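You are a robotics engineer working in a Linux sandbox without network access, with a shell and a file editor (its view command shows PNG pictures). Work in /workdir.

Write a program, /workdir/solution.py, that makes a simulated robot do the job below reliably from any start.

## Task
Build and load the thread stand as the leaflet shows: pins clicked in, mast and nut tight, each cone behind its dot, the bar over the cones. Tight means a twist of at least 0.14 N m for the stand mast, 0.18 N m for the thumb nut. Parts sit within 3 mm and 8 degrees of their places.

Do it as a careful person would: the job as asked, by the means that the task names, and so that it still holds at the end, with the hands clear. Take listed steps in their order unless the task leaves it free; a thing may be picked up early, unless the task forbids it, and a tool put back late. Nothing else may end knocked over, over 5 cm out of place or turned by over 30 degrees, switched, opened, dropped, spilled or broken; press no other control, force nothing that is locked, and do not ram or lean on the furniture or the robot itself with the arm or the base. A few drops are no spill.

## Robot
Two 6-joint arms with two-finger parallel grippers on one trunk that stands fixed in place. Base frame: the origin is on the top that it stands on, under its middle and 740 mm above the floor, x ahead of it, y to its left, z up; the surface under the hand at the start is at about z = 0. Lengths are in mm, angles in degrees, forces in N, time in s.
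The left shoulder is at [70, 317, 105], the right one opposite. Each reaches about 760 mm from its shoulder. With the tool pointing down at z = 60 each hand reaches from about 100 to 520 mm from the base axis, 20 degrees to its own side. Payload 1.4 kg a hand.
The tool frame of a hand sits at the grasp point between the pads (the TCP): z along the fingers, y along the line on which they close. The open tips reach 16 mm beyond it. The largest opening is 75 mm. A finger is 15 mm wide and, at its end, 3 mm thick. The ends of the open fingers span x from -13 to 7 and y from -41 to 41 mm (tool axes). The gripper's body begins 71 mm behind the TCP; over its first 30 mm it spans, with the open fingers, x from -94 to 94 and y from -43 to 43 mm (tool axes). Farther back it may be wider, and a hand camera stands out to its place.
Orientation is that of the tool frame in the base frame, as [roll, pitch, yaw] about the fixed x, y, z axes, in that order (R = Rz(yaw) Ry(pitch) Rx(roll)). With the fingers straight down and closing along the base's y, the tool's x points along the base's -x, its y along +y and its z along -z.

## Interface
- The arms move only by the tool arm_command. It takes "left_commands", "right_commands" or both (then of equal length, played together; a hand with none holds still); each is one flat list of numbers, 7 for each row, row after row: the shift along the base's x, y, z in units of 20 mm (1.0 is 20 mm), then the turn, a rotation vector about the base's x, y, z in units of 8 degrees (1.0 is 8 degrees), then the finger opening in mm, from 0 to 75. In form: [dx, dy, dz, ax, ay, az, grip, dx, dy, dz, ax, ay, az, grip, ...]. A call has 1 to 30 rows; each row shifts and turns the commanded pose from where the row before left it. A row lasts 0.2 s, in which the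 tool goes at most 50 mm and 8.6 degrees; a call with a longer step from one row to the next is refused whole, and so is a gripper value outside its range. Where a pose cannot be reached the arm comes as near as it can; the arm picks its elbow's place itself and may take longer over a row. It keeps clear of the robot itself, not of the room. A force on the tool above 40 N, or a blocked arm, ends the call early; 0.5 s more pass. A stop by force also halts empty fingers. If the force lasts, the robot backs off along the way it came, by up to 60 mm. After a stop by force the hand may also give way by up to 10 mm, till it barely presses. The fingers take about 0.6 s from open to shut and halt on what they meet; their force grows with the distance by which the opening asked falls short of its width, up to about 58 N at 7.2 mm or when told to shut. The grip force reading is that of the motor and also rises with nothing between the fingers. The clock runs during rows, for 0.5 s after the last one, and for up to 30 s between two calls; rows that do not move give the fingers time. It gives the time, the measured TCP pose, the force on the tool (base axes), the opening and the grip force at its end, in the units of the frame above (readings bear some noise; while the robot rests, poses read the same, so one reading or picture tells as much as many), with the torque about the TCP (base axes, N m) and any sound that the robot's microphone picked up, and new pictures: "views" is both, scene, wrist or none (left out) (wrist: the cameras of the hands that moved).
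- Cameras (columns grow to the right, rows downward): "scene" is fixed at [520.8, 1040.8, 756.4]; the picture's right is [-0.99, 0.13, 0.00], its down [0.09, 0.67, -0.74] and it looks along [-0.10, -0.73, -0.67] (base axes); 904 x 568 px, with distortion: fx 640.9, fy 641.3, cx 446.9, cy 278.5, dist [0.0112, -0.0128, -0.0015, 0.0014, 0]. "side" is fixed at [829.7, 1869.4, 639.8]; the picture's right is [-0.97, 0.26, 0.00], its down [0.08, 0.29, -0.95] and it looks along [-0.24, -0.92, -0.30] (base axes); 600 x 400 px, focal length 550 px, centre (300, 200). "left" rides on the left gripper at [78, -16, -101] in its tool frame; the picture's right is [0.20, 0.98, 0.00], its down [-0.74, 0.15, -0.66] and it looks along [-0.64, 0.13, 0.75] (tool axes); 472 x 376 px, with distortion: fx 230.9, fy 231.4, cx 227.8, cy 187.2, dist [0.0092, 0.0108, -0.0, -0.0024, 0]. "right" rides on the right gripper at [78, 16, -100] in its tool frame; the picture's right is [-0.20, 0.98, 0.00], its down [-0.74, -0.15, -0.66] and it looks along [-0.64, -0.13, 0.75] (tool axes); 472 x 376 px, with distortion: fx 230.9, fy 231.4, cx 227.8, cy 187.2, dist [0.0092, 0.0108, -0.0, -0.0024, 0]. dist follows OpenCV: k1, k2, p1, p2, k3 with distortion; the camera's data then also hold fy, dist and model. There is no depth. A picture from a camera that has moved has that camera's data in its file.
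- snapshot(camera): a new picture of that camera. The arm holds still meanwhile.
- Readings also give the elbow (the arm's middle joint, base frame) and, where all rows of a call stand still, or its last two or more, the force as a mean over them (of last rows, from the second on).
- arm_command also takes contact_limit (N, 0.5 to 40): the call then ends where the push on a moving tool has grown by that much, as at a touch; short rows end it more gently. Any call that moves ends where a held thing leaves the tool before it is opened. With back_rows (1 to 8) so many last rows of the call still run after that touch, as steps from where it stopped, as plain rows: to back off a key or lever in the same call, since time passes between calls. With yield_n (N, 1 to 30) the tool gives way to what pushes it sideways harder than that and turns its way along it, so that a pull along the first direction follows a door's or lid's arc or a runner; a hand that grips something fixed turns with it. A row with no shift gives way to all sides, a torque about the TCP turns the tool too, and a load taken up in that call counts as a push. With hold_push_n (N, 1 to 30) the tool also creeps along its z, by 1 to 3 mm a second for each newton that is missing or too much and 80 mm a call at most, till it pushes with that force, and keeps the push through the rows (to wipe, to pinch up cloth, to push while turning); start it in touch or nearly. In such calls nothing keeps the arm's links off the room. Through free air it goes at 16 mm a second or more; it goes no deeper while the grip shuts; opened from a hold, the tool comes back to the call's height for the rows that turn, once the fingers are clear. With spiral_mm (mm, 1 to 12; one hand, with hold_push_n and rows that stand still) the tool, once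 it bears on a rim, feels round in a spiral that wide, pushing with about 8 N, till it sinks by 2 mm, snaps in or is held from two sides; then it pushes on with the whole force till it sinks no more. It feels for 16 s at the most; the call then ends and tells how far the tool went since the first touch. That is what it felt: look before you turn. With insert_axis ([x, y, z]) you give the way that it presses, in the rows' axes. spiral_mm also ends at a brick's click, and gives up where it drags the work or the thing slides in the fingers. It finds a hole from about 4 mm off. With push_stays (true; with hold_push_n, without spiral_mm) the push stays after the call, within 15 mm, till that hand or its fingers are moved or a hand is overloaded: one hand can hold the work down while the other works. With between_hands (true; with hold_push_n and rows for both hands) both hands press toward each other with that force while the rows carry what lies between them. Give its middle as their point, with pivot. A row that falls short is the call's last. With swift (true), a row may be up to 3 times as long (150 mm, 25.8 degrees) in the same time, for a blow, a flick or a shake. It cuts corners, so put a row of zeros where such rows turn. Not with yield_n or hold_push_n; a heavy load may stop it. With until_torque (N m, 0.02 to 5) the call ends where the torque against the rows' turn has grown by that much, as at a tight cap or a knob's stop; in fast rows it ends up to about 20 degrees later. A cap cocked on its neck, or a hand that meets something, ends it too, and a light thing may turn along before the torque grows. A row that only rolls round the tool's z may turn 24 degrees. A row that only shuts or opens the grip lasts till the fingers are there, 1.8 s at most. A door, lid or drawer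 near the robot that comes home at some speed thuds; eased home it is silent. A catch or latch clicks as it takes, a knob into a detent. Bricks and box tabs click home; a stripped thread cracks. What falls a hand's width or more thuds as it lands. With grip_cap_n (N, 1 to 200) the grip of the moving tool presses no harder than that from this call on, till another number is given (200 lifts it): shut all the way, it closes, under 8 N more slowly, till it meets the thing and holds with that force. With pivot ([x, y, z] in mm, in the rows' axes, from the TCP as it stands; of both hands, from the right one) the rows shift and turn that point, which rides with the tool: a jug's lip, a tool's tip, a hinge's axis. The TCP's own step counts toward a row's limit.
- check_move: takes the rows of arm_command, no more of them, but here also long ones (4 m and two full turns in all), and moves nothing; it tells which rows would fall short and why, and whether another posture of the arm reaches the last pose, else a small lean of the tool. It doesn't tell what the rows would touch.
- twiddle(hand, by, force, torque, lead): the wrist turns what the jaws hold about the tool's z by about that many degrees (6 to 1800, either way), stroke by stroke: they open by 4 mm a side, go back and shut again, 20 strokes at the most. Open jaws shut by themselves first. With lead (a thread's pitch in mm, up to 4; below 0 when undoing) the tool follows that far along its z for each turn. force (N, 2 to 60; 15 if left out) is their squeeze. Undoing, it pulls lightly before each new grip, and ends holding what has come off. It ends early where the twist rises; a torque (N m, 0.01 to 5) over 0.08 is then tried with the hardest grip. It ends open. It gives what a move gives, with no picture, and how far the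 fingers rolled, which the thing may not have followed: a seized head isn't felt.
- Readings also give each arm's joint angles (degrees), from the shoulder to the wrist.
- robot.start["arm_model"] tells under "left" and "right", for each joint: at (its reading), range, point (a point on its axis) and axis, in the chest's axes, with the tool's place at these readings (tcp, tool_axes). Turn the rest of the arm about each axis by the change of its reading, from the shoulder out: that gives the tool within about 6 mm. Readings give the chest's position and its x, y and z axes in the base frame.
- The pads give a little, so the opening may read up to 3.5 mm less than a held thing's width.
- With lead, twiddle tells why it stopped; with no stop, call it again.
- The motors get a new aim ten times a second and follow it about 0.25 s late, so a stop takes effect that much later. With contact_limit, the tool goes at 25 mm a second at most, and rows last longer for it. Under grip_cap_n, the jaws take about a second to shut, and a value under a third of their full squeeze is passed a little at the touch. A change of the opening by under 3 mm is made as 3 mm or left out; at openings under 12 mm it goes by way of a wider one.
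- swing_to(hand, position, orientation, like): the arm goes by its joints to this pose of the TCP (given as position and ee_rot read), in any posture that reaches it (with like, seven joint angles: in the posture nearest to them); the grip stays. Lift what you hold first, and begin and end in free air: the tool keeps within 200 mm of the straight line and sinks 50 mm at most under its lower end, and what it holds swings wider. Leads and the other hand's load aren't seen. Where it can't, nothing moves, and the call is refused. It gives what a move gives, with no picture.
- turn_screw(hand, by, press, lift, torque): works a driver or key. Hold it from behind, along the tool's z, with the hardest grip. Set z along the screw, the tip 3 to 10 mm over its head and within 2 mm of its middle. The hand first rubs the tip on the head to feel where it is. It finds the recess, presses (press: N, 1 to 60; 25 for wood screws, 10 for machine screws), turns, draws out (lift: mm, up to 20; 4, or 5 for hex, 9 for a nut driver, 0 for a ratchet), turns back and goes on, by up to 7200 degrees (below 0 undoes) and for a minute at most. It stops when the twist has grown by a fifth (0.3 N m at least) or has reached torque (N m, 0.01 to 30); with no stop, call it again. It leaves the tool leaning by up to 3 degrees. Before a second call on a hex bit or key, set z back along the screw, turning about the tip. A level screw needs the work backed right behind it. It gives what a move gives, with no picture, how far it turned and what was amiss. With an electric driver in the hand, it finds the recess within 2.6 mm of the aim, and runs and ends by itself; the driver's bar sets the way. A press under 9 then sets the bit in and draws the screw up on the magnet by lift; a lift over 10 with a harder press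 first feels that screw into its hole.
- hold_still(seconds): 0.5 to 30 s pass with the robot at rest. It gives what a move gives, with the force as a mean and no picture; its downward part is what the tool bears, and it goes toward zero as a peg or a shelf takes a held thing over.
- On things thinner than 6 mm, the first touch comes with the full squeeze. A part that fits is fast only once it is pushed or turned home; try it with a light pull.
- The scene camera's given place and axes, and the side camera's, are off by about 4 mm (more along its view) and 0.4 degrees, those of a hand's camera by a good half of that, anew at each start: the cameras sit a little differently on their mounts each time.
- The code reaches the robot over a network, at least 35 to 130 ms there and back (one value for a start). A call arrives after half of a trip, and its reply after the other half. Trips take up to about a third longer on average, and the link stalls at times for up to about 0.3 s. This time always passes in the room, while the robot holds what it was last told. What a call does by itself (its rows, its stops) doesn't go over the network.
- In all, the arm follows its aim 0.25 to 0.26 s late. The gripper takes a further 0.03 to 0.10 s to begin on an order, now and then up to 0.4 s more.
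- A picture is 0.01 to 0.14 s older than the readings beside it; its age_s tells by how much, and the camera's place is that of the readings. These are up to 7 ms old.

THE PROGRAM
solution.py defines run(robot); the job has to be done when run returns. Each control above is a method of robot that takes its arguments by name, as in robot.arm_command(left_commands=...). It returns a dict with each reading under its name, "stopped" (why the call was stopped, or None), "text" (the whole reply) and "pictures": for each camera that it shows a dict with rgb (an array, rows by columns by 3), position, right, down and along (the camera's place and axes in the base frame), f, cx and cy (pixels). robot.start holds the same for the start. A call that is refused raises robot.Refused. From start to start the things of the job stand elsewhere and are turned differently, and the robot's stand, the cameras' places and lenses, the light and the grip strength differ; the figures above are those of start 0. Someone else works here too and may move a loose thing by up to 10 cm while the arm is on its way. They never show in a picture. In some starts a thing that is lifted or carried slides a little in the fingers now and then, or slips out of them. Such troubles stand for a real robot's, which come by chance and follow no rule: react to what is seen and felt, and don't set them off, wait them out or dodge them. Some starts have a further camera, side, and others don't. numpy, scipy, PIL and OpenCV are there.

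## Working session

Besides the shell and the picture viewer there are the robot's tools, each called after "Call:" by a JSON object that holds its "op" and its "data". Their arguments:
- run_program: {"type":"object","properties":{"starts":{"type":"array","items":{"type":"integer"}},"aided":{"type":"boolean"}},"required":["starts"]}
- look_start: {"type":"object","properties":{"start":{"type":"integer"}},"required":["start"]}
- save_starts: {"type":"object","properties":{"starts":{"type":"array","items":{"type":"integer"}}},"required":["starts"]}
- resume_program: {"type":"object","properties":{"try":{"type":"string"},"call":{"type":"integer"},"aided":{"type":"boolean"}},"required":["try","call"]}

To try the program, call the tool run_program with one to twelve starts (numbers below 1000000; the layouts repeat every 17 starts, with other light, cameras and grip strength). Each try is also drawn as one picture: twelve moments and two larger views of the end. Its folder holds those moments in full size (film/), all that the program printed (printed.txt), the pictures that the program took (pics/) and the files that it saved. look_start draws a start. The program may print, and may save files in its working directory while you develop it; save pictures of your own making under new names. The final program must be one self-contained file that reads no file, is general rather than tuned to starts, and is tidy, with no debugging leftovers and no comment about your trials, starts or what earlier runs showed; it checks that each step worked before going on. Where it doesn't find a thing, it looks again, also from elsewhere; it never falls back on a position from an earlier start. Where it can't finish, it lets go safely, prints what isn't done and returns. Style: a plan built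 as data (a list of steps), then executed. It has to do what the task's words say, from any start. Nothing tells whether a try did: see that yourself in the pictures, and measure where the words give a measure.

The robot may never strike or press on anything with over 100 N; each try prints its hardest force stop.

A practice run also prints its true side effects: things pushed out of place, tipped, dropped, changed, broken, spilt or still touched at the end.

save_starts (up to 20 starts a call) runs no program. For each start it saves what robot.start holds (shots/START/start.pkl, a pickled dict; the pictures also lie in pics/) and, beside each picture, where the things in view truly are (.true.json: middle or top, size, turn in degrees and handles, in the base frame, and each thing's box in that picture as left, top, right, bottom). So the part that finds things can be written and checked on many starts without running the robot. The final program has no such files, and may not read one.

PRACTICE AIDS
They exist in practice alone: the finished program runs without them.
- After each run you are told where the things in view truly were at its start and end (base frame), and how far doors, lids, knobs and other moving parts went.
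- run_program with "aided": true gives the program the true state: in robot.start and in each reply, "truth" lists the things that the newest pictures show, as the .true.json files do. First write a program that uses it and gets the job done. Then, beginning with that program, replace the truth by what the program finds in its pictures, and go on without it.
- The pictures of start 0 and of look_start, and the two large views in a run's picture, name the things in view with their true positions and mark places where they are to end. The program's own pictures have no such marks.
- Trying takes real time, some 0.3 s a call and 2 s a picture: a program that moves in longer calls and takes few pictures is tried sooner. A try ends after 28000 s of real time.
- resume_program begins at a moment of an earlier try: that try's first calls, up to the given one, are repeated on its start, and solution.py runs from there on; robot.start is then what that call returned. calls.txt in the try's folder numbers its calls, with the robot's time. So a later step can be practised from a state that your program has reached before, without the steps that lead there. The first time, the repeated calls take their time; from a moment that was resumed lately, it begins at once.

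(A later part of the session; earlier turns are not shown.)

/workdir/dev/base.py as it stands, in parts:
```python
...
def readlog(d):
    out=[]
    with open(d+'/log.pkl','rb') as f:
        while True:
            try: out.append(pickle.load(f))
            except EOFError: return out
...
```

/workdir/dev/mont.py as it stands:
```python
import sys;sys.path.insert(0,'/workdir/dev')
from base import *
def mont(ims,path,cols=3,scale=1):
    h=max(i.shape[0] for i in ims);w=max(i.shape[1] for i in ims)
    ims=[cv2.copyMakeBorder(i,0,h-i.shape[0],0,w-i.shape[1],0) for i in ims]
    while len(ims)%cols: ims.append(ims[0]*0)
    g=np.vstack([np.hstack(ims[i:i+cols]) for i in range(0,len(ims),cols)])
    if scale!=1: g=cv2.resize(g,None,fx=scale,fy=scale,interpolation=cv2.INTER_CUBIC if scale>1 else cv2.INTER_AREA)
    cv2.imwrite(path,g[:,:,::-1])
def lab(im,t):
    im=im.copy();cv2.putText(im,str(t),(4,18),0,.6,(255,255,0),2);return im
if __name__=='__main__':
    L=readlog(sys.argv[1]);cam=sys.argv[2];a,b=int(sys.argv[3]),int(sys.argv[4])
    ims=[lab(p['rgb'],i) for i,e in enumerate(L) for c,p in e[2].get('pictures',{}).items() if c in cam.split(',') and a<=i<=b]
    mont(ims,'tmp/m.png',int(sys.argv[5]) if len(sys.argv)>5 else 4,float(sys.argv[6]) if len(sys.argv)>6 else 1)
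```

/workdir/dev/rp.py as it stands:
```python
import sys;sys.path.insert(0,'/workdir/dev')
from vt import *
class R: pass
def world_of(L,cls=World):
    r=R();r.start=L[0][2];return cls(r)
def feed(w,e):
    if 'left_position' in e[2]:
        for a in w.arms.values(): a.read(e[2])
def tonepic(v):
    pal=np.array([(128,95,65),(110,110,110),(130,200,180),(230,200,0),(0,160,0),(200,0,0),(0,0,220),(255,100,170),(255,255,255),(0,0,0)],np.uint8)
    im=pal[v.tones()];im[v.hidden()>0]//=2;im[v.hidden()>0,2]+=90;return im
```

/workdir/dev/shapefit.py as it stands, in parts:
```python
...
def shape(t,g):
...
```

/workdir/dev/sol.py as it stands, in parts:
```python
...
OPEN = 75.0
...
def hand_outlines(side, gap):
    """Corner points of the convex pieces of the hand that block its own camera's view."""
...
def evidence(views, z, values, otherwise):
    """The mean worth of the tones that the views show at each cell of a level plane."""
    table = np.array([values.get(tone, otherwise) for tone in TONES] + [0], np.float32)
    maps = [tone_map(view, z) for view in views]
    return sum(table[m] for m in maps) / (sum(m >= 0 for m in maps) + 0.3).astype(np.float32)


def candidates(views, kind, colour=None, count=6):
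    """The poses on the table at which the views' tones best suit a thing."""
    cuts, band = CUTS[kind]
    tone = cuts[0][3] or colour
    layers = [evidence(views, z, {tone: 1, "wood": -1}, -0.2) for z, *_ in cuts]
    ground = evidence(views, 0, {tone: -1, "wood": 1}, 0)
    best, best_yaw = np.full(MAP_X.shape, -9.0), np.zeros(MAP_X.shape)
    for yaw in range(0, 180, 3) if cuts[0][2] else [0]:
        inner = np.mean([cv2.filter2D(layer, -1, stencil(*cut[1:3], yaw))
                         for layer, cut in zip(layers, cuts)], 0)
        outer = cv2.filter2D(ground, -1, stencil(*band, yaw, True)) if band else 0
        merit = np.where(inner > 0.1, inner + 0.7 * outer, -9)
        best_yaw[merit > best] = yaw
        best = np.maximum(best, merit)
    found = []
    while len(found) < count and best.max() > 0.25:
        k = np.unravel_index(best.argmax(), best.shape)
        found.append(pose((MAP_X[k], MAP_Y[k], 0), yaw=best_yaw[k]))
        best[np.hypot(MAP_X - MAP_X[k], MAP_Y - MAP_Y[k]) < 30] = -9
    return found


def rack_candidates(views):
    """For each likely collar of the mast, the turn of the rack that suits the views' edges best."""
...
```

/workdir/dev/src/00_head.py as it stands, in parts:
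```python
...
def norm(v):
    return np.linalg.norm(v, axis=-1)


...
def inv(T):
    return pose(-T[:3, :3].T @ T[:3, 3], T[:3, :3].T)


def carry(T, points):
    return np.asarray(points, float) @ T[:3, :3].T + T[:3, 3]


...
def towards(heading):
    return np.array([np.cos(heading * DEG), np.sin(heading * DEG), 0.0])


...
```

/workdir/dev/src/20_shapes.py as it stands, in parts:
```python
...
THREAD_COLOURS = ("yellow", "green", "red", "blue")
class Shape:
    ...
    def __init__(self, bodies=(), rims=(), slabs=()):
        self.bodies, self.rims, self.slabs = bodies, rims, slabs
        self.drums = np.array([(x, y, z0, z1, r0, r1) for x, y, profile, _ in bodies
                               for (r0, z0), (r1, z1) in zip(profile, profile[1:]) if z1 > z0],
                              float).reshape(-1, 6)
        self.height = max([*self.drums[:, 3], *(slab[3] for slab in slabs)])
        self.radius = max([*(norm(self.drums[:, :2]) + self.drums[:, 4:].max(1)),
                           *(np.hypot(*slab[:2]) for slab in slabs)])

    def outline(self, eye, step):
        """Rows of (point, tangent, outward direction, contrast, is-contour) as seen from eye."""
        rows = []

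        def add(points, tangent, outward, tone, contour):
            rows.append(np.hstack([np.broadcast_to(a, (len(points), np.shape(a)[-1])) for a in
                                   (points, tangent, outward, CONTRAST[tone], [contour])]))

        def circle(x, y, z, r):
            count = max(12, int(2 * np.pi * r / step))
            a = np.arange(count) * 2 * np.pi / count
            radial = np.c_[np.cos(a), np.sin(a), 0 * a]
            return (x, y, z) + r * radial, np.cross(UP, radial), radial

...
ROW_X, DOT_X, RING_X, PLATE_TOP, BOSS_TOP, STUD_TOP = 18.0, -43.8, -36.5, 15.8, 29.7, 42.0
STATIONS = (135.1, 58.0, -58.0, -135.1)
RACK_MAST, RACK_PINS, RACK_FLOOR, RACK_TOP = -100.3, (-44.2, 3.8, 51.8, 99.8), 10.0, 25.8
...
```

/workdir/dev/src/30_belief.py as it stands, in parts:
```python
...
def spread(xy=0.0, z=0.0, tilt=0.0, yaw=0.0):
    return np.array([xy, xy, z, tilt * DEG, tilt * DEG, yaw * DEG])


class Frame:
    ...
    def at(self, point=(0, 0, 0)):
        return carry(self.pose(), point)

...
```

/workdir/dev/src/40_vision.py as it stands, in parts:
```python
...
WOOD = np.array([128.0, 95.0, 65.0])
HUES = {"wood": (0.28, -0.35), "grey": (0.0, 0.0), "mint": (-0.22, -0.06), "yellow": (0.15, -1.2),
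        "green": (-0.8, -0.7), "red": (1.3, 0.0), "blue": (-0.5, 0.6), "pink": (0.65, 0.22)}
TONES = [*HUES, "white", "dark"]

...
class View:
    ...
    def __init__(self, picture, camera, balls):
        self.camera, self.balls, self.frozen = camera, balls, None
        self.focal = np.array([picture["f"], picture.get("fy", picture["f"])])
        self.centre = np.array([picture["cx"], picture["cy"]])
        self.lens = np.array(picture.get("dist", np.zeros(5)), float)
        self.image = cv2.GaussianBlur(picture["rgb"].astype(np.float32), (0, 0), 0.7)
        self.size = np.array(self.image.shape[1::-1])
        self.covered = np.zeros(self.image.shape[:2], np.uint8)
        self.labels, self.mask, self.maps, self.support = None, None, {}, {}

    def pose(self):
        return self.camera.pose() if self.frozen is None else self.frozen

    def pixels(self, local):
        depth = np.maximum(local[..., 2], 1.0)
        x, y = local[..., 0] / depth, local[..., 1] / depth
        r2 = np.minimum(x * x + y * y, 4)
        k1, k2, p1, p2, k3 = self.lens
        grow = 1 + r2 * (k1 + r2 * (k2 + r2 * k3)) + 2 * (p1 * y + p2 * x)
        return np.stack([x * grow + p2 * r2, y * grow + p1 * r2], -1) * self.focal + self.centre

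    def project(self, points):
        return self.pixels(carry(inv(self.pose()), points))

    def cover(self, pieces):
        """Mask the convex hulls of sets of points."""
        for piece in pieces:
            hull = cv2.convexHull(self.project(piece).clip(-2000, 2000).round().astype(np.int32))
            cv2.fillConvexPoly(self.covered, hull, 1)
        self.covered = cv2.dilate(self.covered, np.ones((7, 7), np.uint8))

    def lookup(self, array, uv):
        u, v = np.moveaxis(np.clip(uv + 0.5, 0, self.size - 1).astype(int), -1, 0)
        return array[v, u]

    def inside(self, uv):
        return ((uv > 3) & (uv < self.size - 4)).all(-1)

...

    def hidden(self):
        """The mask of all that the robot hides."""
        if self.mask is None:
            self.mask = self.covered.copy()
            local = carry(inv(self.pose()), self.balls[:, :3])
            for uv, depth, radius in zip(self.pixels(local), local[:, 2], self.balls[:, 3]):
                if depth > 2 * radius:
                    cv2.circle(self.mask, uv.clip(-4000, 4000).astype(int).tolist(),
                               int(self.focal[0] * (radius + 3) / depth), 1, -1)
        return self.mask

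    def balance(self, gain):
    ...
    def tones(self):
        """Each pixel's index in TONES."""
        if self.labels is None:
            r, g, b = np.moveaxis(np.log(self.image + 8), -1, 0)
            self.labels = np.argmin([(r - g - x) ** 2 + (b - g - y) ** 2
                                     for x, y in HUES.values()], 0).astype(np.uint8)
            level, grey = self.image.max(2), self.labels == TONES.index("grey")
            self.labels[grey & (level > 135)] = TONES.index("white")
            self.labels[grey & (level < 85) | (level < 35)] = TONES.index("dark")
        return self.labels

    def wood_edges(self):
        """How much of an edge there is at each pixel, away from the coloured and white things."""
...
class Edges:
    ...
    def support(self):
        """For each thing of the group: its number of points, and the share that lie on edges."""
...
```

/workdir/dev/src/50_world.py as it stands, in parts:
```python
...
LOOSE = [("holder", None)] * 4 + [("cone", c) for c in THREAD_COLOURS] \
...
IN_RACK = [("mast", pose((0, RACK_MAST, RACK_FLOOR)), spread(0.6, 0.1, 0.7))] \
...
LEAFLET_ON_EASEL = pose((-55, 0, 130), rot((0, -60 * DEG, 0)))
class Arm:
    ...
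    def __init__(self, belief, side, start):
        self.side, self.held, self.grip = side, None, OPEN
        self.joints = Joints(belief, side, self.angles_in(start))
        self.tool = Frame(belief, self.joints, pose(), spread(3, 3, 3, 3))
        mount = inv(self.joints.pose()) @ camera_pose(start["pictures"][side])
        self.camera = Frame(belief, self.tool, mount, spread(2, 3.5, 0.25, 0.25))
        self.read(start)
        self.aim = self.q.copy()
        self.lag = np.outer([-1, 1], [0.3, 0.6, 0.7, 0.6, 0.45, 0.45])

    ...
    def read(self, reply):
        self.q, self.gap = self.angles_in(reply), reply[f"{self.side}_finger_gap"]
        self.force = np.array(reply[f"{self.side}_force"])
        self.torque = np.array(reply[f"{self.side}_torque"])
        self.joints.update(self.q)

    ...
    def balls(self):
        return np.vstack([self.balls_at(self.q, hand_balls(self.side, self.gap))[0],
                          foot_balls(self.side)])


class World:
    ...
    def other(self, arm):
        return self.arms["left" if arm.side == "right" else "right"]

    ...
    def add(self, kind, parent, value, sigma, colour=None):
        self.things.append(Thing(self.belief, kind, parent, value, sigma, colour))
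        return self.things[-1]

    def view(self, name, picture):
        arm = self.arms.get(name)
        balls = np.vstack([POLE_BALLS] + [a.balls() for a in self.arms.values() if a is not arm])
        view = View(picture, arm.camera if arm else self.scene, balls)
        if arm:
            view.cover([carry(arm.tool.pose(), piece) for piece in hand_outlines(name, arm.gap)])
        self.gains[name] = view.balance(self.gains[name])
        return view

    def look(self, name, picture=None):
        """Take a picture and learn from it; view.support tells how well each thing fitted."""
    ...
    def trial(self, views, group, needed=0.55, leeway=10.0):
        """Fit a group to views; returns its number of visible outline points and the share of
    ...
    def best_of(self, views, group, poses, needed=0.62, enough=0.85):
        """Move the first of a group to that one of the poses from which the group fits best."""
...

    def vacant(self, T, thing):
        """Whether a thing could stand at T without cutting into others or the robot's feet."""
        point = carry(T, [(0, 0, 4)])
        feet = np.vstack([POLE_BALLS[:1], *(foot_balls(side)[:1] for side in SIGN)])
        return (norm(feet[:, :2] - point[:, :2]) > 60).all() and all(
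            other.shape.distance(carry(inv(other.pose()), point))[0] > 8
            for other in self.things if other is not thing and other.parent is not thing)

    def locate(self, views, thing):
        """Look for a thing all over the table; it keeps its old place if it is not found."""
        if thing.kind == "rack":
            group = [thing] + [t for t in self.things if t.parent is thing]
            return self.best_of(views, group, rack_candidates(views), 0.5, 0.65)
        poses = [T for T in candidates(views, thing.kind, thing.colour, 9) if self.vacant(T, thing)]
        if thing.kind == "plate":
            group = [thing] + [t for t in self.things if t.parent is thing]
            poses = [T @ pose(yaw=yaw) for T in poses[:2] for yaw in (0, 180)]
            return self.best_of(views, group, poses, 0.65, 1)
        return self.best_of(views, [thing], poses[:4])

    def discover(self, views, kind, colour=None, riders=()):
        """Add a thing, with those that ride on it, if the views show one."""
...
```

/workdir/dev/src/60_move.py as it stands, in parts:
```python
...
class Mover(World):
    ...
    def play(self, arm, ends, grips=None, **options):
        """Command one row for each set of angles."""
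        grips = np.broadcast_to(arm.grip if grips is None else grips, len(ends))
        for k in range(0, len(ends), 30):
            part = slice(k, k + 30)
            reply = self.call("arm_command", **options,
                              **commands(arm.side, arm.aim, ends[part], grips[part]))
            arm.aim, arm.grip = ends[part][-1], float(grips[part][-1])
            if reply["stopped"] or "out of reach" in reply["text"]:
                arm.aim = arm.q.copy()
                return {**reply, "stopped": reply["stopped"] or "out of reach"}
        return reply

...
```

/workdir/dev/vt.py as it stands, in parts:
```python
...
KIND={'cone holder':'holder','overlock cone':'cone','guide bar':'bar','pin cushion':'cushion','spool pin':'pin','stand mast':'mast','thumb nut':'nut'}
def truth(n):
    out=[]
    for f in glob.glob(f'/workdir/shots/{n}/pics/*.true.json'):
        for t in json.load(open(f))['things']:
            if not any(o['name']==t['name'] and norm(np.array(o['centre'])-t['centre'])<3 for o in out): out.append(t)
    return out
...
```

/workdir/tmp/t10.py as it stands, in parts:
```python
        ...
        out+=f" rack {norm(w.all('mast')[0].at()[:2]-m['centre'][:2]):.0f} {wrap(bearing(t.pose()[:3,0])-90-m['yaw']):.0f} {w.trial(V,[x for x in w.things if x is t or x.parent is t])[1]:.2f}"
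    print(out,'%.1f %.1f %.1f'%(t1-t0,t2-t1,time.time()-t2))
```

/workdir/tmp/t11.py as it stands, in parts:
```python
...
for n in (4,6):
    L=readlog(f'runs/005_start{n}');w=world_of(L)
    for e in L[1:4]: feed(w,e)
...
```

View /workdir/tmp/m.png

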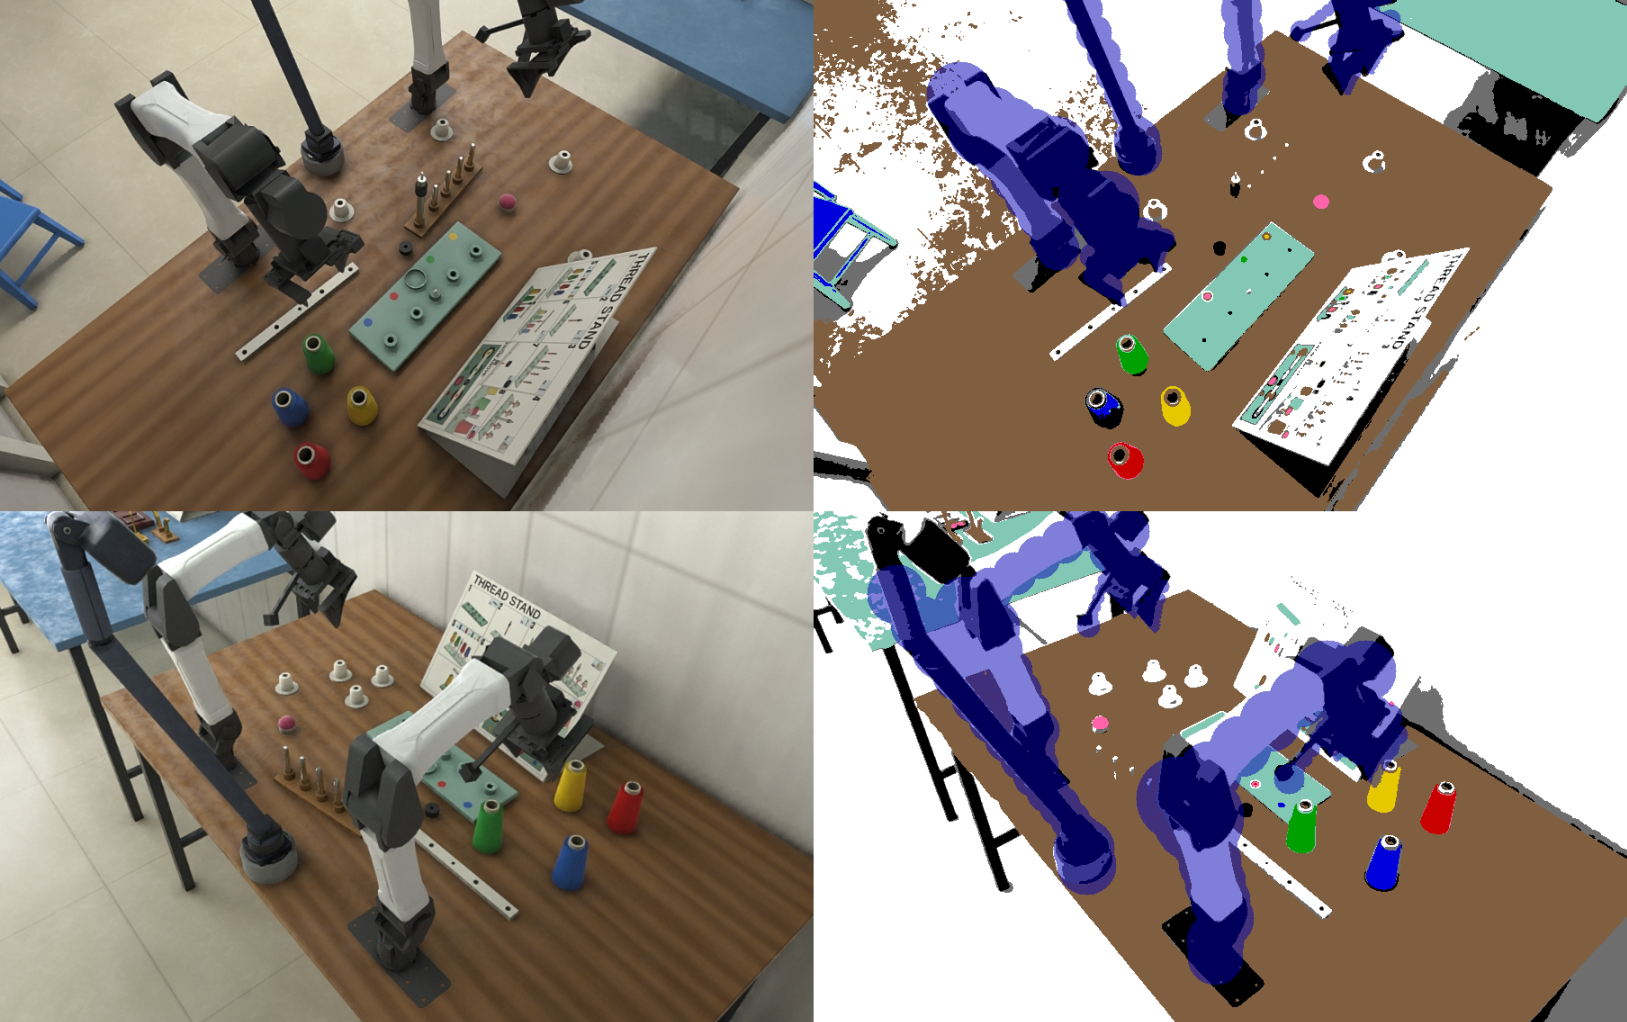

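```bash
cd /workdir && python3 - <<'EOF'
import re
def sub(f,a,b):
    s=open(f).read();assert a in s,(f,a);open(f,'w').write(s.replace(a,b,1))
f='dev/src/20_shapes.py'
sub(f,'''                           *(np.hypot(*slab[:2]) for slab in slabs)])
''','''                           *(np.hypot(*slab[:2]) for slab in slabs)])
        ring = np.array([towards(a) for a in range(0, 360, 30)])
        self.hulls = [np.vstack([(x, y, z0) + r0 * ring, (x, y, z1) + r1 * ring])
                      for x, y, z0, z1, r0, r1 in self.drums]
        self.hulls += [np.array(list(itertools.product((-hx, hx), (-hy, hy), (low, high))))
                       for hx, hy, low, high, _ in slabs]
''')
f='dev/src/40_vision.py'
sub(f,'''    def cover(self, pieces):
        """Mask the convex hulls of sets of points."""
        for piece in pieces:
            hull = cv2.convexHull(self.project(piece).clip(-2000, 2000).round().astype(np.int32))
            cv2.fillConvexPoly(self.covered, hull, 1)
        self.covered = cv2.dilate(self.covered, np.ones((7, 7), np.uint8))
''','''    def silhouette(self, pieces):
        """The mask of the convex hulls of sets of points, with a rim."""
        mask, to_local = np.zeros(self.image.shape[:2], np.uint8), inv(self.pose())
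        for piece in pieces:
            local = carry(to_local, piece)
            if (local[:, 2] > 1).any():
                corners = self.pixels(local).clip(-3000, 3000).round().astype(np.int32)
                cv2.fillConvexPoly(mask, cv2.convexHull(corners), 1)
        return cv2.dilate(mask, np.ones((7, 7), np.uint8))
''')
sub(f,'''        """The mask of all that the robot hides."""
        if self.mask is None:
            self.mask = self.covered.copy()
            local = carry(inv(self.pose()), self.balls[:, :3])
            for uv, depth, radius in zip(self.pixels(local), local[:, 2], self.balls[:, 3]):
                if depth > 2 * radius:
                    cv2.circle(self.mask, uv.clip(-4000, 4000).astype(int).tolist(),
                               int(self.focal[0] * (radius + 3) / depth), 1, -1)
        return self.mask
''','''        """The mask of all that the robot and the given things hide."""
        mask = self.covered | self.silhouette(carry(thing.pose(), piece) for thing in things
                                              for piece in thing.shape.hulls)
        local = carry(inv(self.pose()), self.balls[:, :3])
        for uv, depth, radius in zip(self.pixels(local), local[:, 2], self.balls[:, 3]):
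            if depth > 2 * radius:
                cv2.circle(mask, uv.clip(-4000, 4000).astype(int).tolist(),
                           int(self.focal[0] * (radius + 3) / depth), 1, -1)
        return mask
''')
sub(f,'def hidden(self):','def hidden(self, things=()):')
sub(f,'self.labels, self.mask, self.maps, self.support = None, None, {}, {}','self.labels, self.maps, self.support = None, {}, {}')
sub(f,'''HUES = {"wood": (0.28, -0.35), "grey": (0.0, 0.0), "mint": (-0.22, -0.06), "yellow": (0.15, -1.2),
        "green": (-0.8, -0.7), "red": (1.3, 0.0), "blue": (-0.5, 0.6), "pink": (0.65, 0.22)}
TONES = [*HUES, "white", "dark"]''','''HUES = [("wood", 0.28, -0.35), ("grey", 0, 0), ("grey", 0.08, -0.17), ("mint", -0.22, -0.06),
        ("yellow", 0.15, -1.2), ("green", -0.8, -0.7), ("red", 1.3, 0), ("blue", -0.5, 0.6),
        ("blue", -0.25, 0.4), ("pink", 0.65, 0.22)]
TONES = ["wood", "grey", "white", "dark", "mint", "pink", *THREAD_COLOURS]''')
sub(f,'''            self.labels = np.argmin([(r - g - x) ** 2 + (b - g - y) ** 2
                                     for x, y in HUES.values()], 0).astype(np.uint8)
''','''            nearest = np.argmin([(r - g - x) ** 2 + (b - g - y) ** 2 for _, x, y in HUES], 0)
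            self.labels = np.array([TONES.index(hue[0]) for hue in HUES], np.int8)[nearest]
''')
sub(f,'(level > 135)','(level > 125)')
f='dev/src/50_world.py'
sub(f,'view.cover([carry(arm.tool.pose(), piece) for piece in hand_outlines(name, arm.gap)])','view.covered = view.silhouette(carry(arm.tool.pose(), piece)\n                                           for piece in hand_outlines(name, arm.gap))')
sub(f,'''        if thing.kind == "rack":
            group = [thing] + [t for t in self.things if t.parent is thing]
            return self.best_of(views, group, rack_candidates(views), 0.5, 0.65)
        poses = [T for T in candidates(views, thing.kind, thing.colour, 9) if self.vacant(T, thing)]
        if thing.kind == "plate":
            group = [thing] + [t for t in self.things if t.parent is thing]
            poses = [T @ pose(yaw=yaw) for T in poses[:2] for yaw in (0, 180)]
            return self.best_of(views, group, poses, 0.65, 1)
        return self.best_of(views, [thing], poses[:4])
''','''        group = [thing] + [t for t in self.things if t.rides_on(thing)]
        search = Search(views, [t for t in self.things if t not in group])
        if thing.kind == "rack":
            return self.best_of(views, group, search.racks(), 0.5, 0.65)
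        poses = [T for T in search.places(thing.kind, thing.colour) if self.vacant(T, group)]
        if thing.kind == "plate":
            poses = [T @ pose(yaw=yaw) for T in poses[:2] for yaw in (0, 180)]
            return self.best_of(views, group, poses, 0.65, 1)
        return self.best_of(views, group, poses[:4])
''')
sub(f,'''    def vacant(self, T, thing):''','''    def vacant(self, T, group):''')
sub(f,'''for other in self.things if other is not thing and other.parent is not thing)''','''for other in self.things if other not in group)''')
f='dev/src/30_belief.py'
sub(f,'''    def outline(self, eye, step):
        return self.shape.outline(eye, step)
''','''    def rides_on(self, other):
        return self.parent is other or isinstance(self.parent, Thing) and self.parent.rides_on(other)

    def outline(self, eye, step):
        return self.shape.outline(eye, step)
''')
f='dev/src/60_move.py'
sub(f,'grips = np.broadcast_to(arm.grip if grips is None else grips, len(ends))','grips = np.broadcast_to(np.clip(arm.grip if grips is None else grips, 0, OPEN), len(ends))')
EOF
cat > dev/src/45_find.py <<'EOF'
# ---------------------------------------------------------------- finding things anew

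CELL = 4.0
MAP_X, MAP_Y = np.meshgrid(np.arange(-60, 860, CELL), np.arange(-760, 760, CELL), indexing="ij")
# Level cuts through a thing (z, half width, half length or 0 if round, tone), and the band of
# bare table round its foot (half width, half length).
CUTS = {"plate": ([(12, 56, 168, "mint")], (70, 183)),
        "bar": ([(8, 8, 146, "white")], (20, 160)),
        "cone": ([(15, 22, 0, None), (50, 20, 0, None), (85, 17, 0, None)], (36, 0)),
        "holder": ([(2, 25, 0, "white"), (20, 13, 0, "white"), (37, 11, 0, "white")], (36, 0)),
        "cushion": ([(25, 11, 0, "pink")], (28, 0)),
        "nut": ([(6, 10, 0, "dark"), (15, 10, 0, "dark")], (24, 0)),
        "mast": ([(126, 8, 0, "dark"), (152, 8, 0, "dark")], None)}


def stencil(half_width, half_length, yaw, side=0):
    """Weights that average a map over a disc or a turned rectangle, or one side of its rim."""
    reach = int(np.hypot(half_width, half_length) / CELL) + 3
    x, y = CELL * np.mgrid[-reach:reach + 1, -reach:reach + 1]
    c, s, _ = towards(yaw)
    across, along = c * x + s * y, c * y - s * x
    depth = (np.maximum(np.abs(across) - half_width, np.abs(along) - half_length)
             if half_length else np.hypot(x, y) - half_width)
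    weights = (np.abs(depth - CELL) <= CELL) & (side * across > 0) if side else depth <= 0
    return weights.astype(np.float32) / weights.sum()


class Search:
    """What some views show where the things that are known leave them free."""

    def __init__(self, views, known):
        self.views = [(view, np.where(view.hidden(known), -1, view.tones())) for view in views]

    def evidence(self, z, values, otherwise):
        """The mean worth of the tones that the views show at each cell of a level plane."""
        table = np.array([values.get(tone, otherwise) for tone in TONES] + [0], np.float32)
        total, count = 0, 0.3
        for view, tones in self.views:
            if z not in view.maps:
                local = carry(inv(view.pose()), np.stack([MAP_X, MAP_Y, 0 * MAP_X + z], -1))
                uv = view.pixels(local)
                index = view.lookup(np.arange(tones.size).reshape(tones.shape), uv)
                view.maps[z] = np.where(view.inside(uv) & (local[..., 2] > 30), index, -1)
            shown = np.append(tones, -1)[view.maps[z]]
            total, count = total + table[shown], count + (shown >= 0)
        return (total / count).astype(np.float32)

    def places(self, kind, colour=None, count=8):
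        """The poses on the table at which the views' tones best suit a thing."""
        cuts, band = CUTS[kind]
        tone = cuts[0][3] or colour
        layers = [self.evidence(z, {tone: 1, "wood": -1}, -0.2) for z, *_ in cuts]
        ground = self.evidence(0, {tone: -1, "wood": 1}, -0.2)
        best, best_yaw = np.full(MAP_X.shape, -9.0), np.zeros(MAP_X.shape)
        for yaw in range(0, 180, 3 if cuts[0][2] else 90):
            inner = np.mean([cv2.filter2D(layer, -1, stencil(*cut[1:3], yaw))
                             for layer, cut in zip(layers, cuts)], 0)
            rims = [cv2.filter2D(ground, -1, stencil(*band, yaw, side)) for side in (-1, 1) if band]
            merit = np.where(inner > 0.1, inner + 0.7 * np.min(rims or 0, 0), -9)
            best_yaw[merit > best] = yaw
            best = np.maximum(best, merit)
        found = []
        while len(found) < count and best.max() > 0.15:
            k = np.unravel_index(best.argmax(), best.shape)
            found.append(pose((MAP_X[k], MAP_Y[k], 0), yaw=best_yaw[k]))
            best[np.hypot(MAP_X - MAP_X[k], MAP_Y - MAP_Y[k]) < 30] = -9
        return found

    def racks(self):
        """For each likely collar of the mast, the turns of the rack that suit the edges best."""
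        marks = [(x, y, z) for x in (-24.3, 24.3) for y in range(-110, 111, 20) for z in (0, 9.5)]
        marks += [(x, y, z) for x in (-5, 5) for y in RACK_PINS for z in (18, 26, 50, 65, 80, 90)]
        found = []
        for T in self.places("mast", count=4):
            poses = [T @ pose(yaw=yaw) @ pose((0, -RACK_MAST, 0)) for yaw in range(0, 360, 2)]
            points, merit = np.array([carry(P, marks) for P in poses]), 0
            for view, tones in self.views:
                uv = view.project(points)
                seen = view.inside(uv) & (view.lookup(tones, uv) >= 0)
                merit += (view.lookup(view.wood_edges(), uv) * seen).sum(1) / (seen.sum(1) + 20)
            peaks = np.flatnonzero((merit > np.roll(merit, 1)) & (merit >= np.roll(merit, -1)))
            found += [(merit[k], poses[k]) for k in peaks]
        return [T for _, T in sorted(found, key=lambda pair: -pair[0])[:6]]

    def dots(self, T):
        """The thread colour at each dot of a plate at T, and how many samples showed it."""
        votes = np.zeros((len(STATIONS), len(TONES) + 1))
        for (view, tones), x, y in itertools.product(self.views, (-4, 0, 4), (-4, 0, 4)):
            uv = view.project(carry(T, [(DOT_X + x, at + y, PLATE_TOP) for at in STATIONS]))
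            votes[range(len(STATIONS)), view.lookup(tones, uv)] += view.inside(uv)
        votes[:, TONES.index("red")] += votes[:, TONES.index("pink")]
        order = max(itertools.permutations(THREAD_COLOURS),
                    key=lambda o: sum(v[TONES.index(c)] for v, c in zip(votes, o)))
        return order, np.array([v[TONES.index(c)] for v, c in zip(votes, order)])


EOF
python3 dev/build.py
cat > tmp/t12.py <<'EOF'
import sys;sys.path.insert(0,'/workdir/dev')
from rp import *
def report(w,n):
    TR=truth(n);out=''
    for t in w.things:
        if t.kind in KIND.values():
            d=min([norm(t.at()[:2]-o['centre'][:2]) for o in TR if KIND.get(o['name'])==t.kind]+[999])
            out+=f' {t.kind[:3]}{d:.0f}' if d<20 else f' WRONG-{t.kind}{t.at().round()}'
    return out
def missing(w):
    m=list(LOOSE)
    for t in w.things:
        if (t.kind,t.colour) in m: m.remove((t.kind,t.colour))
    return m
for n in map(int,sys.argv[1:]):
    L=readlog(f'runs/005_start{n}');w=world_of(L);print('start',n)
    V=[w.view('scene',L[0][2]['pictures']['scene'])]
    w.plate=pl=w.discover(V,'plate')
    ea=w.add('easel',None,pl.pose()@pose((250,-55,0)),spread(25,0,0,4));lf=w.add('leaflet',ea,LEAFLET_ON_EASEL,spread(1,1,.5,.1))
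    w.trial(V,[lf],.45,100)
    for i,e in enumerate(L[1:],1):
        feed(w,e)
        for c,p in e[2].get('pictures',{}).items():
            t0=time.time();v=w.look(c,p);V.append(v);t1=time.time();k0=len(w.things)
            if not w.rack: w.rack=w.discover(V,'rack',riders=IN_RACK)
            failed=set()
            for k,col in missing(w):
                if (k,col) in failed or k=='nut' and not w.rack: continue
                if not w.discover(V,k,col): failed.add((k,col))
            S=v.support.values();N=sum(a for a,b in S)
            print(' ',i,c[0],N,'%.2f'%(sum(a*b for a,b in S)/max(N,1)),'%.1f %.1f'%(t1-t0,time.time()-t1),'+',*[t.kind[:3] for t in w.things[k0:] if t.kind!='pin'],'bad:',*[f'{t.kind[:3]}{a}/{b:.1f}' for t,(a,b) in v.support.items() if a>20 and b<.45])
    print(report(w,n),missing(w),Search(V,[]).dots(pl.pose()))
EOF
OMP_NUM_THREADS=1 python3 tmp/t12.py 0 1 2 4 > tmp/o1 & OMP_NUM_THREADS=1 python3 tmp/t12.py 6 8 9 14 15 > tmp/o2; wait; cat tmp/o1 tmp/o2
```

```text
start 0
  3 s 1609 0.93 0.0 2.3 + rac mas hol hol hol hol con con con con bar nut cus bad:
  5 l 589 0.92 0.4 0.0 + bad:
  7 r 757 0.93 0.4 0.0 + bad:
  9 r 1104 0.82 0.2 0.0 + bad:
  12 l 309 0.93 0.1 0.0 + bad:
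  14 l 791 0.88 0.2 0.0 + bad:
  16 l 212 0.82 0.2 0.0 + bad:
  18 r 949 0.91 0.2 0.0 + bad:
  20 l 672 0.92 0.2 0.0 + bad:
  21 s 1610 0.92 0.2 0.0 + bad:
 mas2 pin1 pin2 pin2 pin2 hol3 hol2 hol3 hol2 con2 con2 con3 con2 bar2 nut3 cus4 [] (('yellow', 'green', 'red', 'blue'), array([49., 73., 52., 44.]))
start 1
  3 s 1428 0.78 0.0 3.0 + hol hol hol con con con con bar cus bad: rac155/0.2 mas79/0.2 hol37/0.1
  5 l 654 0.86 0.3 1.9 + bad:
  7 r 549 0.87 0.3 1.9 + hol bad:
  9 l 822 0.80 0.1 1.9 + bad: rac22/0.2
  11 r 216 0.90 0.1 2.0 + bad:
  13 l 111 0.84 0.1 2.0 + bad:
  15 l 508 0.79 0.1 2.6 + bad: rac70/0.2 pin26/0.4
  17 l 370 0.88 0.1 2.6 + bad:
  19 r 226 0.79 0.1 2.6 + bad:
  20 s 1210 0.77 0.1 2.9 + bad: con21/0.2 rac154/0.2 mas75/0.3
 hol8 hol8 hol8 con8 con8 con8 con8 bar8 cus8 hol8 [('nut', None)] (('yellow', 'green', 'red', 'blue'), array([59., 51., 49., 50.]))
start 2
  3 s 1232 0.77 0.0 3.3 + hol hol hol con con con con bar cus bad: rac160/0.3 mas83/0.4 pin29/0.4 hol43/0.1
  5 l 700 0.92 0.3 2.1 + hol bad:
  7 r 737 0.66 0.3 2.4 + bad: rac164/0.2 pin22/0.4
  9 l 901 0.68 0.1 2.4 + bad: rac141/0.2 pin26/0.1 pin27/0.3
  11 r 247 0.89 0.1 2.4 + bad:
  13 l 220 0.92 0.1 2.5 + bad:
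  16 l 821 0.66 0.1 2.5 + bad: rac138/0.1 mas78/0.3 pin34/0.4 pin36/0.1
  18 l 1055 0.82 0.1 0.9 + rac mas nut bad:
  20 r 503 0.90 0.2 0.0 + bad:
  21 s 745 0.89 0.2 0.0 + bad: hol24/0.1
 hol2 hol1 hol2 con0 con1 con0 con1 bar0 cus1 hol1 mas1 pin1 pin1 pin1 pin1 nut0 [] (('yellow', 'green', 'red', 'blue'), array([18., 46., 51., 42.]))
start 4
  3 s 1404 0.68 0.0 2.9 + hol con con con con bar bad: rac179/0.2 mas64/0.2 pin27/0.1 pin27/0.3 pin28/0.2 hol40/0.0 bar135/0.4
  5 l 705 0.94 0.3 1.9 + hol bad:
  7 r 682 0.82 0.3 2.3 + hol cus bad:
  9 r 302 0.99 0.1 2.1 + bad:
  11 l 771 0.84 0.1 2.2 + bad: hol34/0.2
  13 r 209 0.80 0.1 1.2 + rac mas nut bad:
  16 l 643 0.90 0.2 0.5 + bad: hol33/0.2
  18 r 240 0.90 0.1 0.6 + bad:
  20 l 425 0.86 0.1 0.6 + bad: hol36/0.2
  21 s 1511 0.90 0.2 0.6 + bad: hol28/0.0
 hol11 con11 con10 con10 con10 bar11 hol14 hol14 cus13 mas12 pin12 pin12 pin12 pin12 nut11 [('holder', None)] (('yellow', 'green', 'red', 'blue'), array([43., 54., 50., 56.]))
start 6
  3 s 1134 0.77 0.0 3.0 + rac mas hol hol hol hol con con con con bar nut cus bad: rac177/0.2 pin27/0.4 pin27/0.4
  5 l 784 0.93 0.4 0.0 + bad:
  7 r 844 0.82 0.3 0.0 + bad: rac97/0.3
  9 r 699 0.93 0.2 0.0 + bad:
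  11 r 515 0.72 0.2 0.0 + bad: rac102/0.4 mas57/0.3
  13 l 349 0.58 0.2 0.0 + bad: rac75/0.0 mas67/0.2
  15 r 233 0.98 0.1 0.0 + bad:
  17 l 565 0.85 0.2 0.0 + bad: nut26/0.3
  19 l 370 0.97 0.2 0.0 + bad:
  20 s 774 0.83 0.2 0.0 + bad: rac95/0.4
 WRONG-mast[473. 583.  10.] WRONG-pin[502. 631.  10.] WRONG-pin[526. 672.  10.] WRONG-pin[551. 714.  10.] WRONG-pin[576. 755.  10.] hol6 hol5 hol5 hol5 con8 con7 con9 con8 bar7 nut6 cus6 [] (('yellow', 'green', 'red', 'blue'), array([29., 50., 45., 59.]))
start 8
  3 s 1189 0.73 0.0 3.0 + hol hol hol con con con con bar cus bad: rac147/0.1 mas69/0.4 pin30/0.3 pin30/0.2 pin30/0.3
  5 l 864 0.89 0.3 2.1 + hol bad: rac39/0.3
  7 r 645 0.92 0.3 2.1 + bad:
  9 l 136 0.68 0.1 2.1 + bad: hol41/0.3
  12 l 586 0.45 0.1 0.7 + rac mas nut bad: con53/0.2 con54/0.1 con40/0.1 con40/0.4
  14 r 247 0.95 0.2 0.0 + bad:
  16 l 1057 0.28 0.2 0.0 + bad: pla345/0.3 lea90/0.4 hol45/0.1 con45/0.2 bar84/0.2 cus24/0.1 hol37/0.2 rac121/0.4 mas81/0.4 pin36/0.3 pin36/0.2 pin34/0.2 nut26/0.1
  18 l 190 0.88 0.1 0.0 + bad:
  20 r 665 0.87 0.2 0.0 + bad:
  21 s 855 0.88 0.2 0.0 + bad:
 hol7 hol6 hol6 con9 con8 con10 con9 bar9 cus7 hol9 mas6 pin6 pin5 pin6 pin6 nut7 [] (('yellow', 'green', 'red', 'blue'), array([28., 31., 27., 45.]))
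start 9
  3 s 1465 0.79 0.1 4.0 + con con con con bar bad: rac56/0.2 mas91/0.1 pin24/0.0 pin25/0.2 hol51/0.1 cus29/0.3
  5 l 753 0.90 0.2 3.3 + hol bad:
  7 r 437 0.86 0.4 3.6 + hol bad:
  9 l 894 0.83 0.1 3.7 + hol bad: rac55/0.4
  11 r 444 0.20 0.1 3.7 + bad: lea30/0.0 con38/0.1 con58/0.1 con63/0.1 rac93/0.3 mas62/0.1 pin24/0.3 pin28/0.4
  13 l 477 0.94 0.1 3.8 + bad:
  15 l 468 0.88 0.1 4.0 + bad: lea47/0.4
  17 r 298 0.61 0.1 4.1 + bad: lea48/0.4 con47/0.1
  19 l 223 0.88 0.1 4.2 + hol bad:
  20 s 1685 0.72 0.1 4.2 + bad: hol36/0.2 rac160/0.1 mas89/0.1 pin38/0.0 pin40/0.1 pin40/0.1 pin33/0.0
 con8 con7 con7 con7 bar7 hol9 hol9 hol9 hol9 [('nut', None), ('cushion', None)] (('yellow', 'green', 'red', 'blue'), array([40., 53., 54., 16.]))
start 14
  3 s 1258 0.74 0.0 2.5 + con con con con cus bad: rac128/0.2 mas56/0.3 pin27/0.0 hol41/0.2 bar120/0.3
  5 l 507 0.91 0.2 2.9 + hol bad:
  7 r 618 0.73 0.2 2.9 + bad: rac107/0.2 pin27/0.3 pin27/0.3
  9 l 484 0.84 0.1 3.2 + hol bad:
  11 r 281 0.75 0.1 3.4 + bad: con52/0.3
  14 r 329 0.47 0.1 3.7 + bar bad: cus25/0.2 rac121/0.3 pin24/0.1 pin24/0.3 pin24/0.4
  16 r 543 0.88 0.1 2.7 + bad:
  18 r 658 0.30 0.1 2.7 + bad: pla295/0.3 lea35/0.1 cus25/0.2 hol40/0.2 hol35/0.1 rac131/0.4 pin24/0.3
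  20 l 396 0.23 0.1 3.0 + bad: rac198/0.2 mas34/0.0 pin28/0.1 pin31/0.0 pin31/0.2 pin31/0.3
  21 s 1436 0.74 0.1 3.3 + bad: rac148/0.2 mas65/0.0 pin24/0.0 pin24/0.1 pin25/0.2 pin27/0.3 hol42/0.1
 con5 con4 con5 con5 cus5 hol5 hol6 bar5 [('holder', None), ('holder', None), ('nut', None)] (('yellow', 'green', 'red', 'blue'), array([23., 41., 36., 48.]))
start 15
  3 s 1104 0.69 0.0 3.4 + hol con con con con cus bad: rac126/0.4 mas72/0.3 pin23/0.1 pin23/0.3 hol39/0.1 bar72/0.4
  5 l 717 0.88 0.4 3.0 + hol bar bad:
  7 r 478 0.85 0.3 2.2 + bad: hol33/0.1
  9 l 900 0.77 0.1 3.6 + hol bad: rac71/0.2 pin24/0.1 hol23/0.3
  12 r 316 0.54 0.1 3.3 + bad: pla23/0.2 rac94/0.3 pin27/0.4 hol30/0.4
  14 l 226 0.25 0.1 3.2 + bad: pla108/0.4 lea39/0.4 hol44/0.0 hol35/0.0
  16 r 261 0.53 0.1 3.0 + bad: lea43/0.4 con38/0.3 hol36/0.2
  18 r 315 0.83 0.1 3.4 + bad: hol36/0.1
  20 l 656 0.69 0.1 3.8 + bad: rac78/0.2 mas40/0.4 pin27/0.4 hol33/0.2
  21 s 914 0.80 0.1 2.9 + bad: rac84/0.3 mas71/0.3
 hol13 con16 con15 con16 con15 cus14 hol16 bar13 hol15 [('holder', None), ('nut', None)] (('yellow', 'green', 'red', 'blue'), array([31., 26., 40., 62.]))
```

```bash
cd /workdir && python3 -c "
import sys;sys.path.insert(0,'dev')
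from vt import *
for t in truth(15): print(t)
" | cut -c1-260
```

```text
{'name': 'cone holder', 'centre': [150.0, 243.0, 20.0], 'size': [56.0, 53.0, 40.0], 'yaw': -81.0, 'tilt': 0, 'foot_top_z': [0.0, 40.0], 'box': [149, 208, 170, 229]}
{'name': 'overlock cone', 'centre': [447.0, -361.0, 54.0], 'size': [56.0, 56.0, 108.0], 'yaw': -78.0, 'tilt': 0, 'foot_top_z': [0.0, 108.0], 'box': [404, 178, 426, 207]}
{'name': 'cone holder', 'centre': [166.0, -31.0, 20.0], 'size': [56.0, 53.0, 40.0], 'yaw': 171.0, 'tilt': 0, 'foot_top_z': [0.0, 40.0], 'box': [246, 239, 268, 260]}
{'name': 'overlock cone', 'centre': [340.0, -352.0, 54.0], 'size': [56.0, 56.0, 108.0], 'yaw': -113.0, 'tilt': 0, 'foot_top_z': [0.0, 108.0], 'box': [385, 220, 410, 240]}
{'name': 'cone holder', 'centre': [394.0, 182.0, 20.0], 'size': [56.0, 53.0, 40.0], 'yaw': -151.0, 'tilt': 0, 'foot_top_z': [0.0, 40.0], 'box': [208, 138, 228, 157]}
{'name': 'overlock cone', 'centre': [457.0, -474.0, 54.0], 'size': [56.0, 56.0, 108.0], 'yaw': -89.0, 'tilt': 0, 'foot_top_z': [0.0, 108.0], 'box': [442, 188, 470, 218]}
{'name': 'cone holder', 'centre': [507.0, 165.0, 20.0], 'size': [56.0, 53.0, 40.0], 'yaw': 39.0, 'tilt': 0, 'foot_top_z': [0.0, 40.0], 'box': [229, 106, 249, 125]}
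{'name': 'overlock cone', 'centre': [345.0, -461.0, 54.0], 'size': [56.0, 56.0, 108.0], 'yaw': -75.0, 'tilt': 0, 'foot_top_z': [0.0, 108.0], 'box': [425, 226, 453, 255]}
{'name': 'guide bar', 'centre': [211.0, -270.0, 5.0], 'size': [300.0, 22.0, 10.0], 'yaw': -87.0, 'tilt': 0, 'foot_top_z': [0.0, 10.0], 'box': [293, 244, 407, 288]}
{'name': 'pin cushion', 'centre': [161.0, 96.0, 17.0], 'size': [38.0, 38.0, 33.0], 'yaw': 9.0, 'tilt': 0, 'foot_top_z': [0.0, 33.0], 'box': [203, 225, 219, 241]}
{'name': 'spool pin', 'centre': [280.0, 154.0, 51.0], 'size': [12.0, 12.0, 82.0], 'yaw': -82.0, 'tilt': 0, 'foot_top_z': [10.0, 92.0], 'box': [203, 173, 211, 186]}
{'name': 'spool pin', 'centre': [286.0, 106.0, 51.0], 'size': [12.0, 12.0, 82.0], 'yaw': -82.0, 'tilt': 0, 'foot_top_z': [10.0, 92.0], 'box': [221, 177, 229, 190]}
{'name': 'spool pin', 'centre': [293.0, 59.0, 51.0], 'size': [12.0, 12.0, 82.0], 'yaw': -82.0, 'tilt': 0, 'foot_top_z': [10.0, 92.0], 'box': [239, 181, 246, 194]}
{'name': 'spool pin', 'centre': [299.0, 11.0, 51.0], 'size': [12.0, 12.0, 82.0], 'yaw': -82.0, 'tilt': 0, 'foot_top_z': [10.0, 92.0], 'box': [257, 185, 263, 198]}
{'name': 'stand mast', 'centre': [307.0, -44.0, 103.0], 'size': [25.0, 25.0, 185.0], 'yaw': -82.0, 'tilt': 0, 'foot_top_z': [10.0, 195.0], 'box': [275, 175, 285, 204]}
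{'name': 'thumb nut', 'centre': [267.0, -218.0, 9.0], 'size': [30.0, 30.0, 18.0], 'yaw': -114.0, 'tilt': 0, 'foot_top_z': [0.0, 18.0], 'box': [332, 232, 344, 244]}
```

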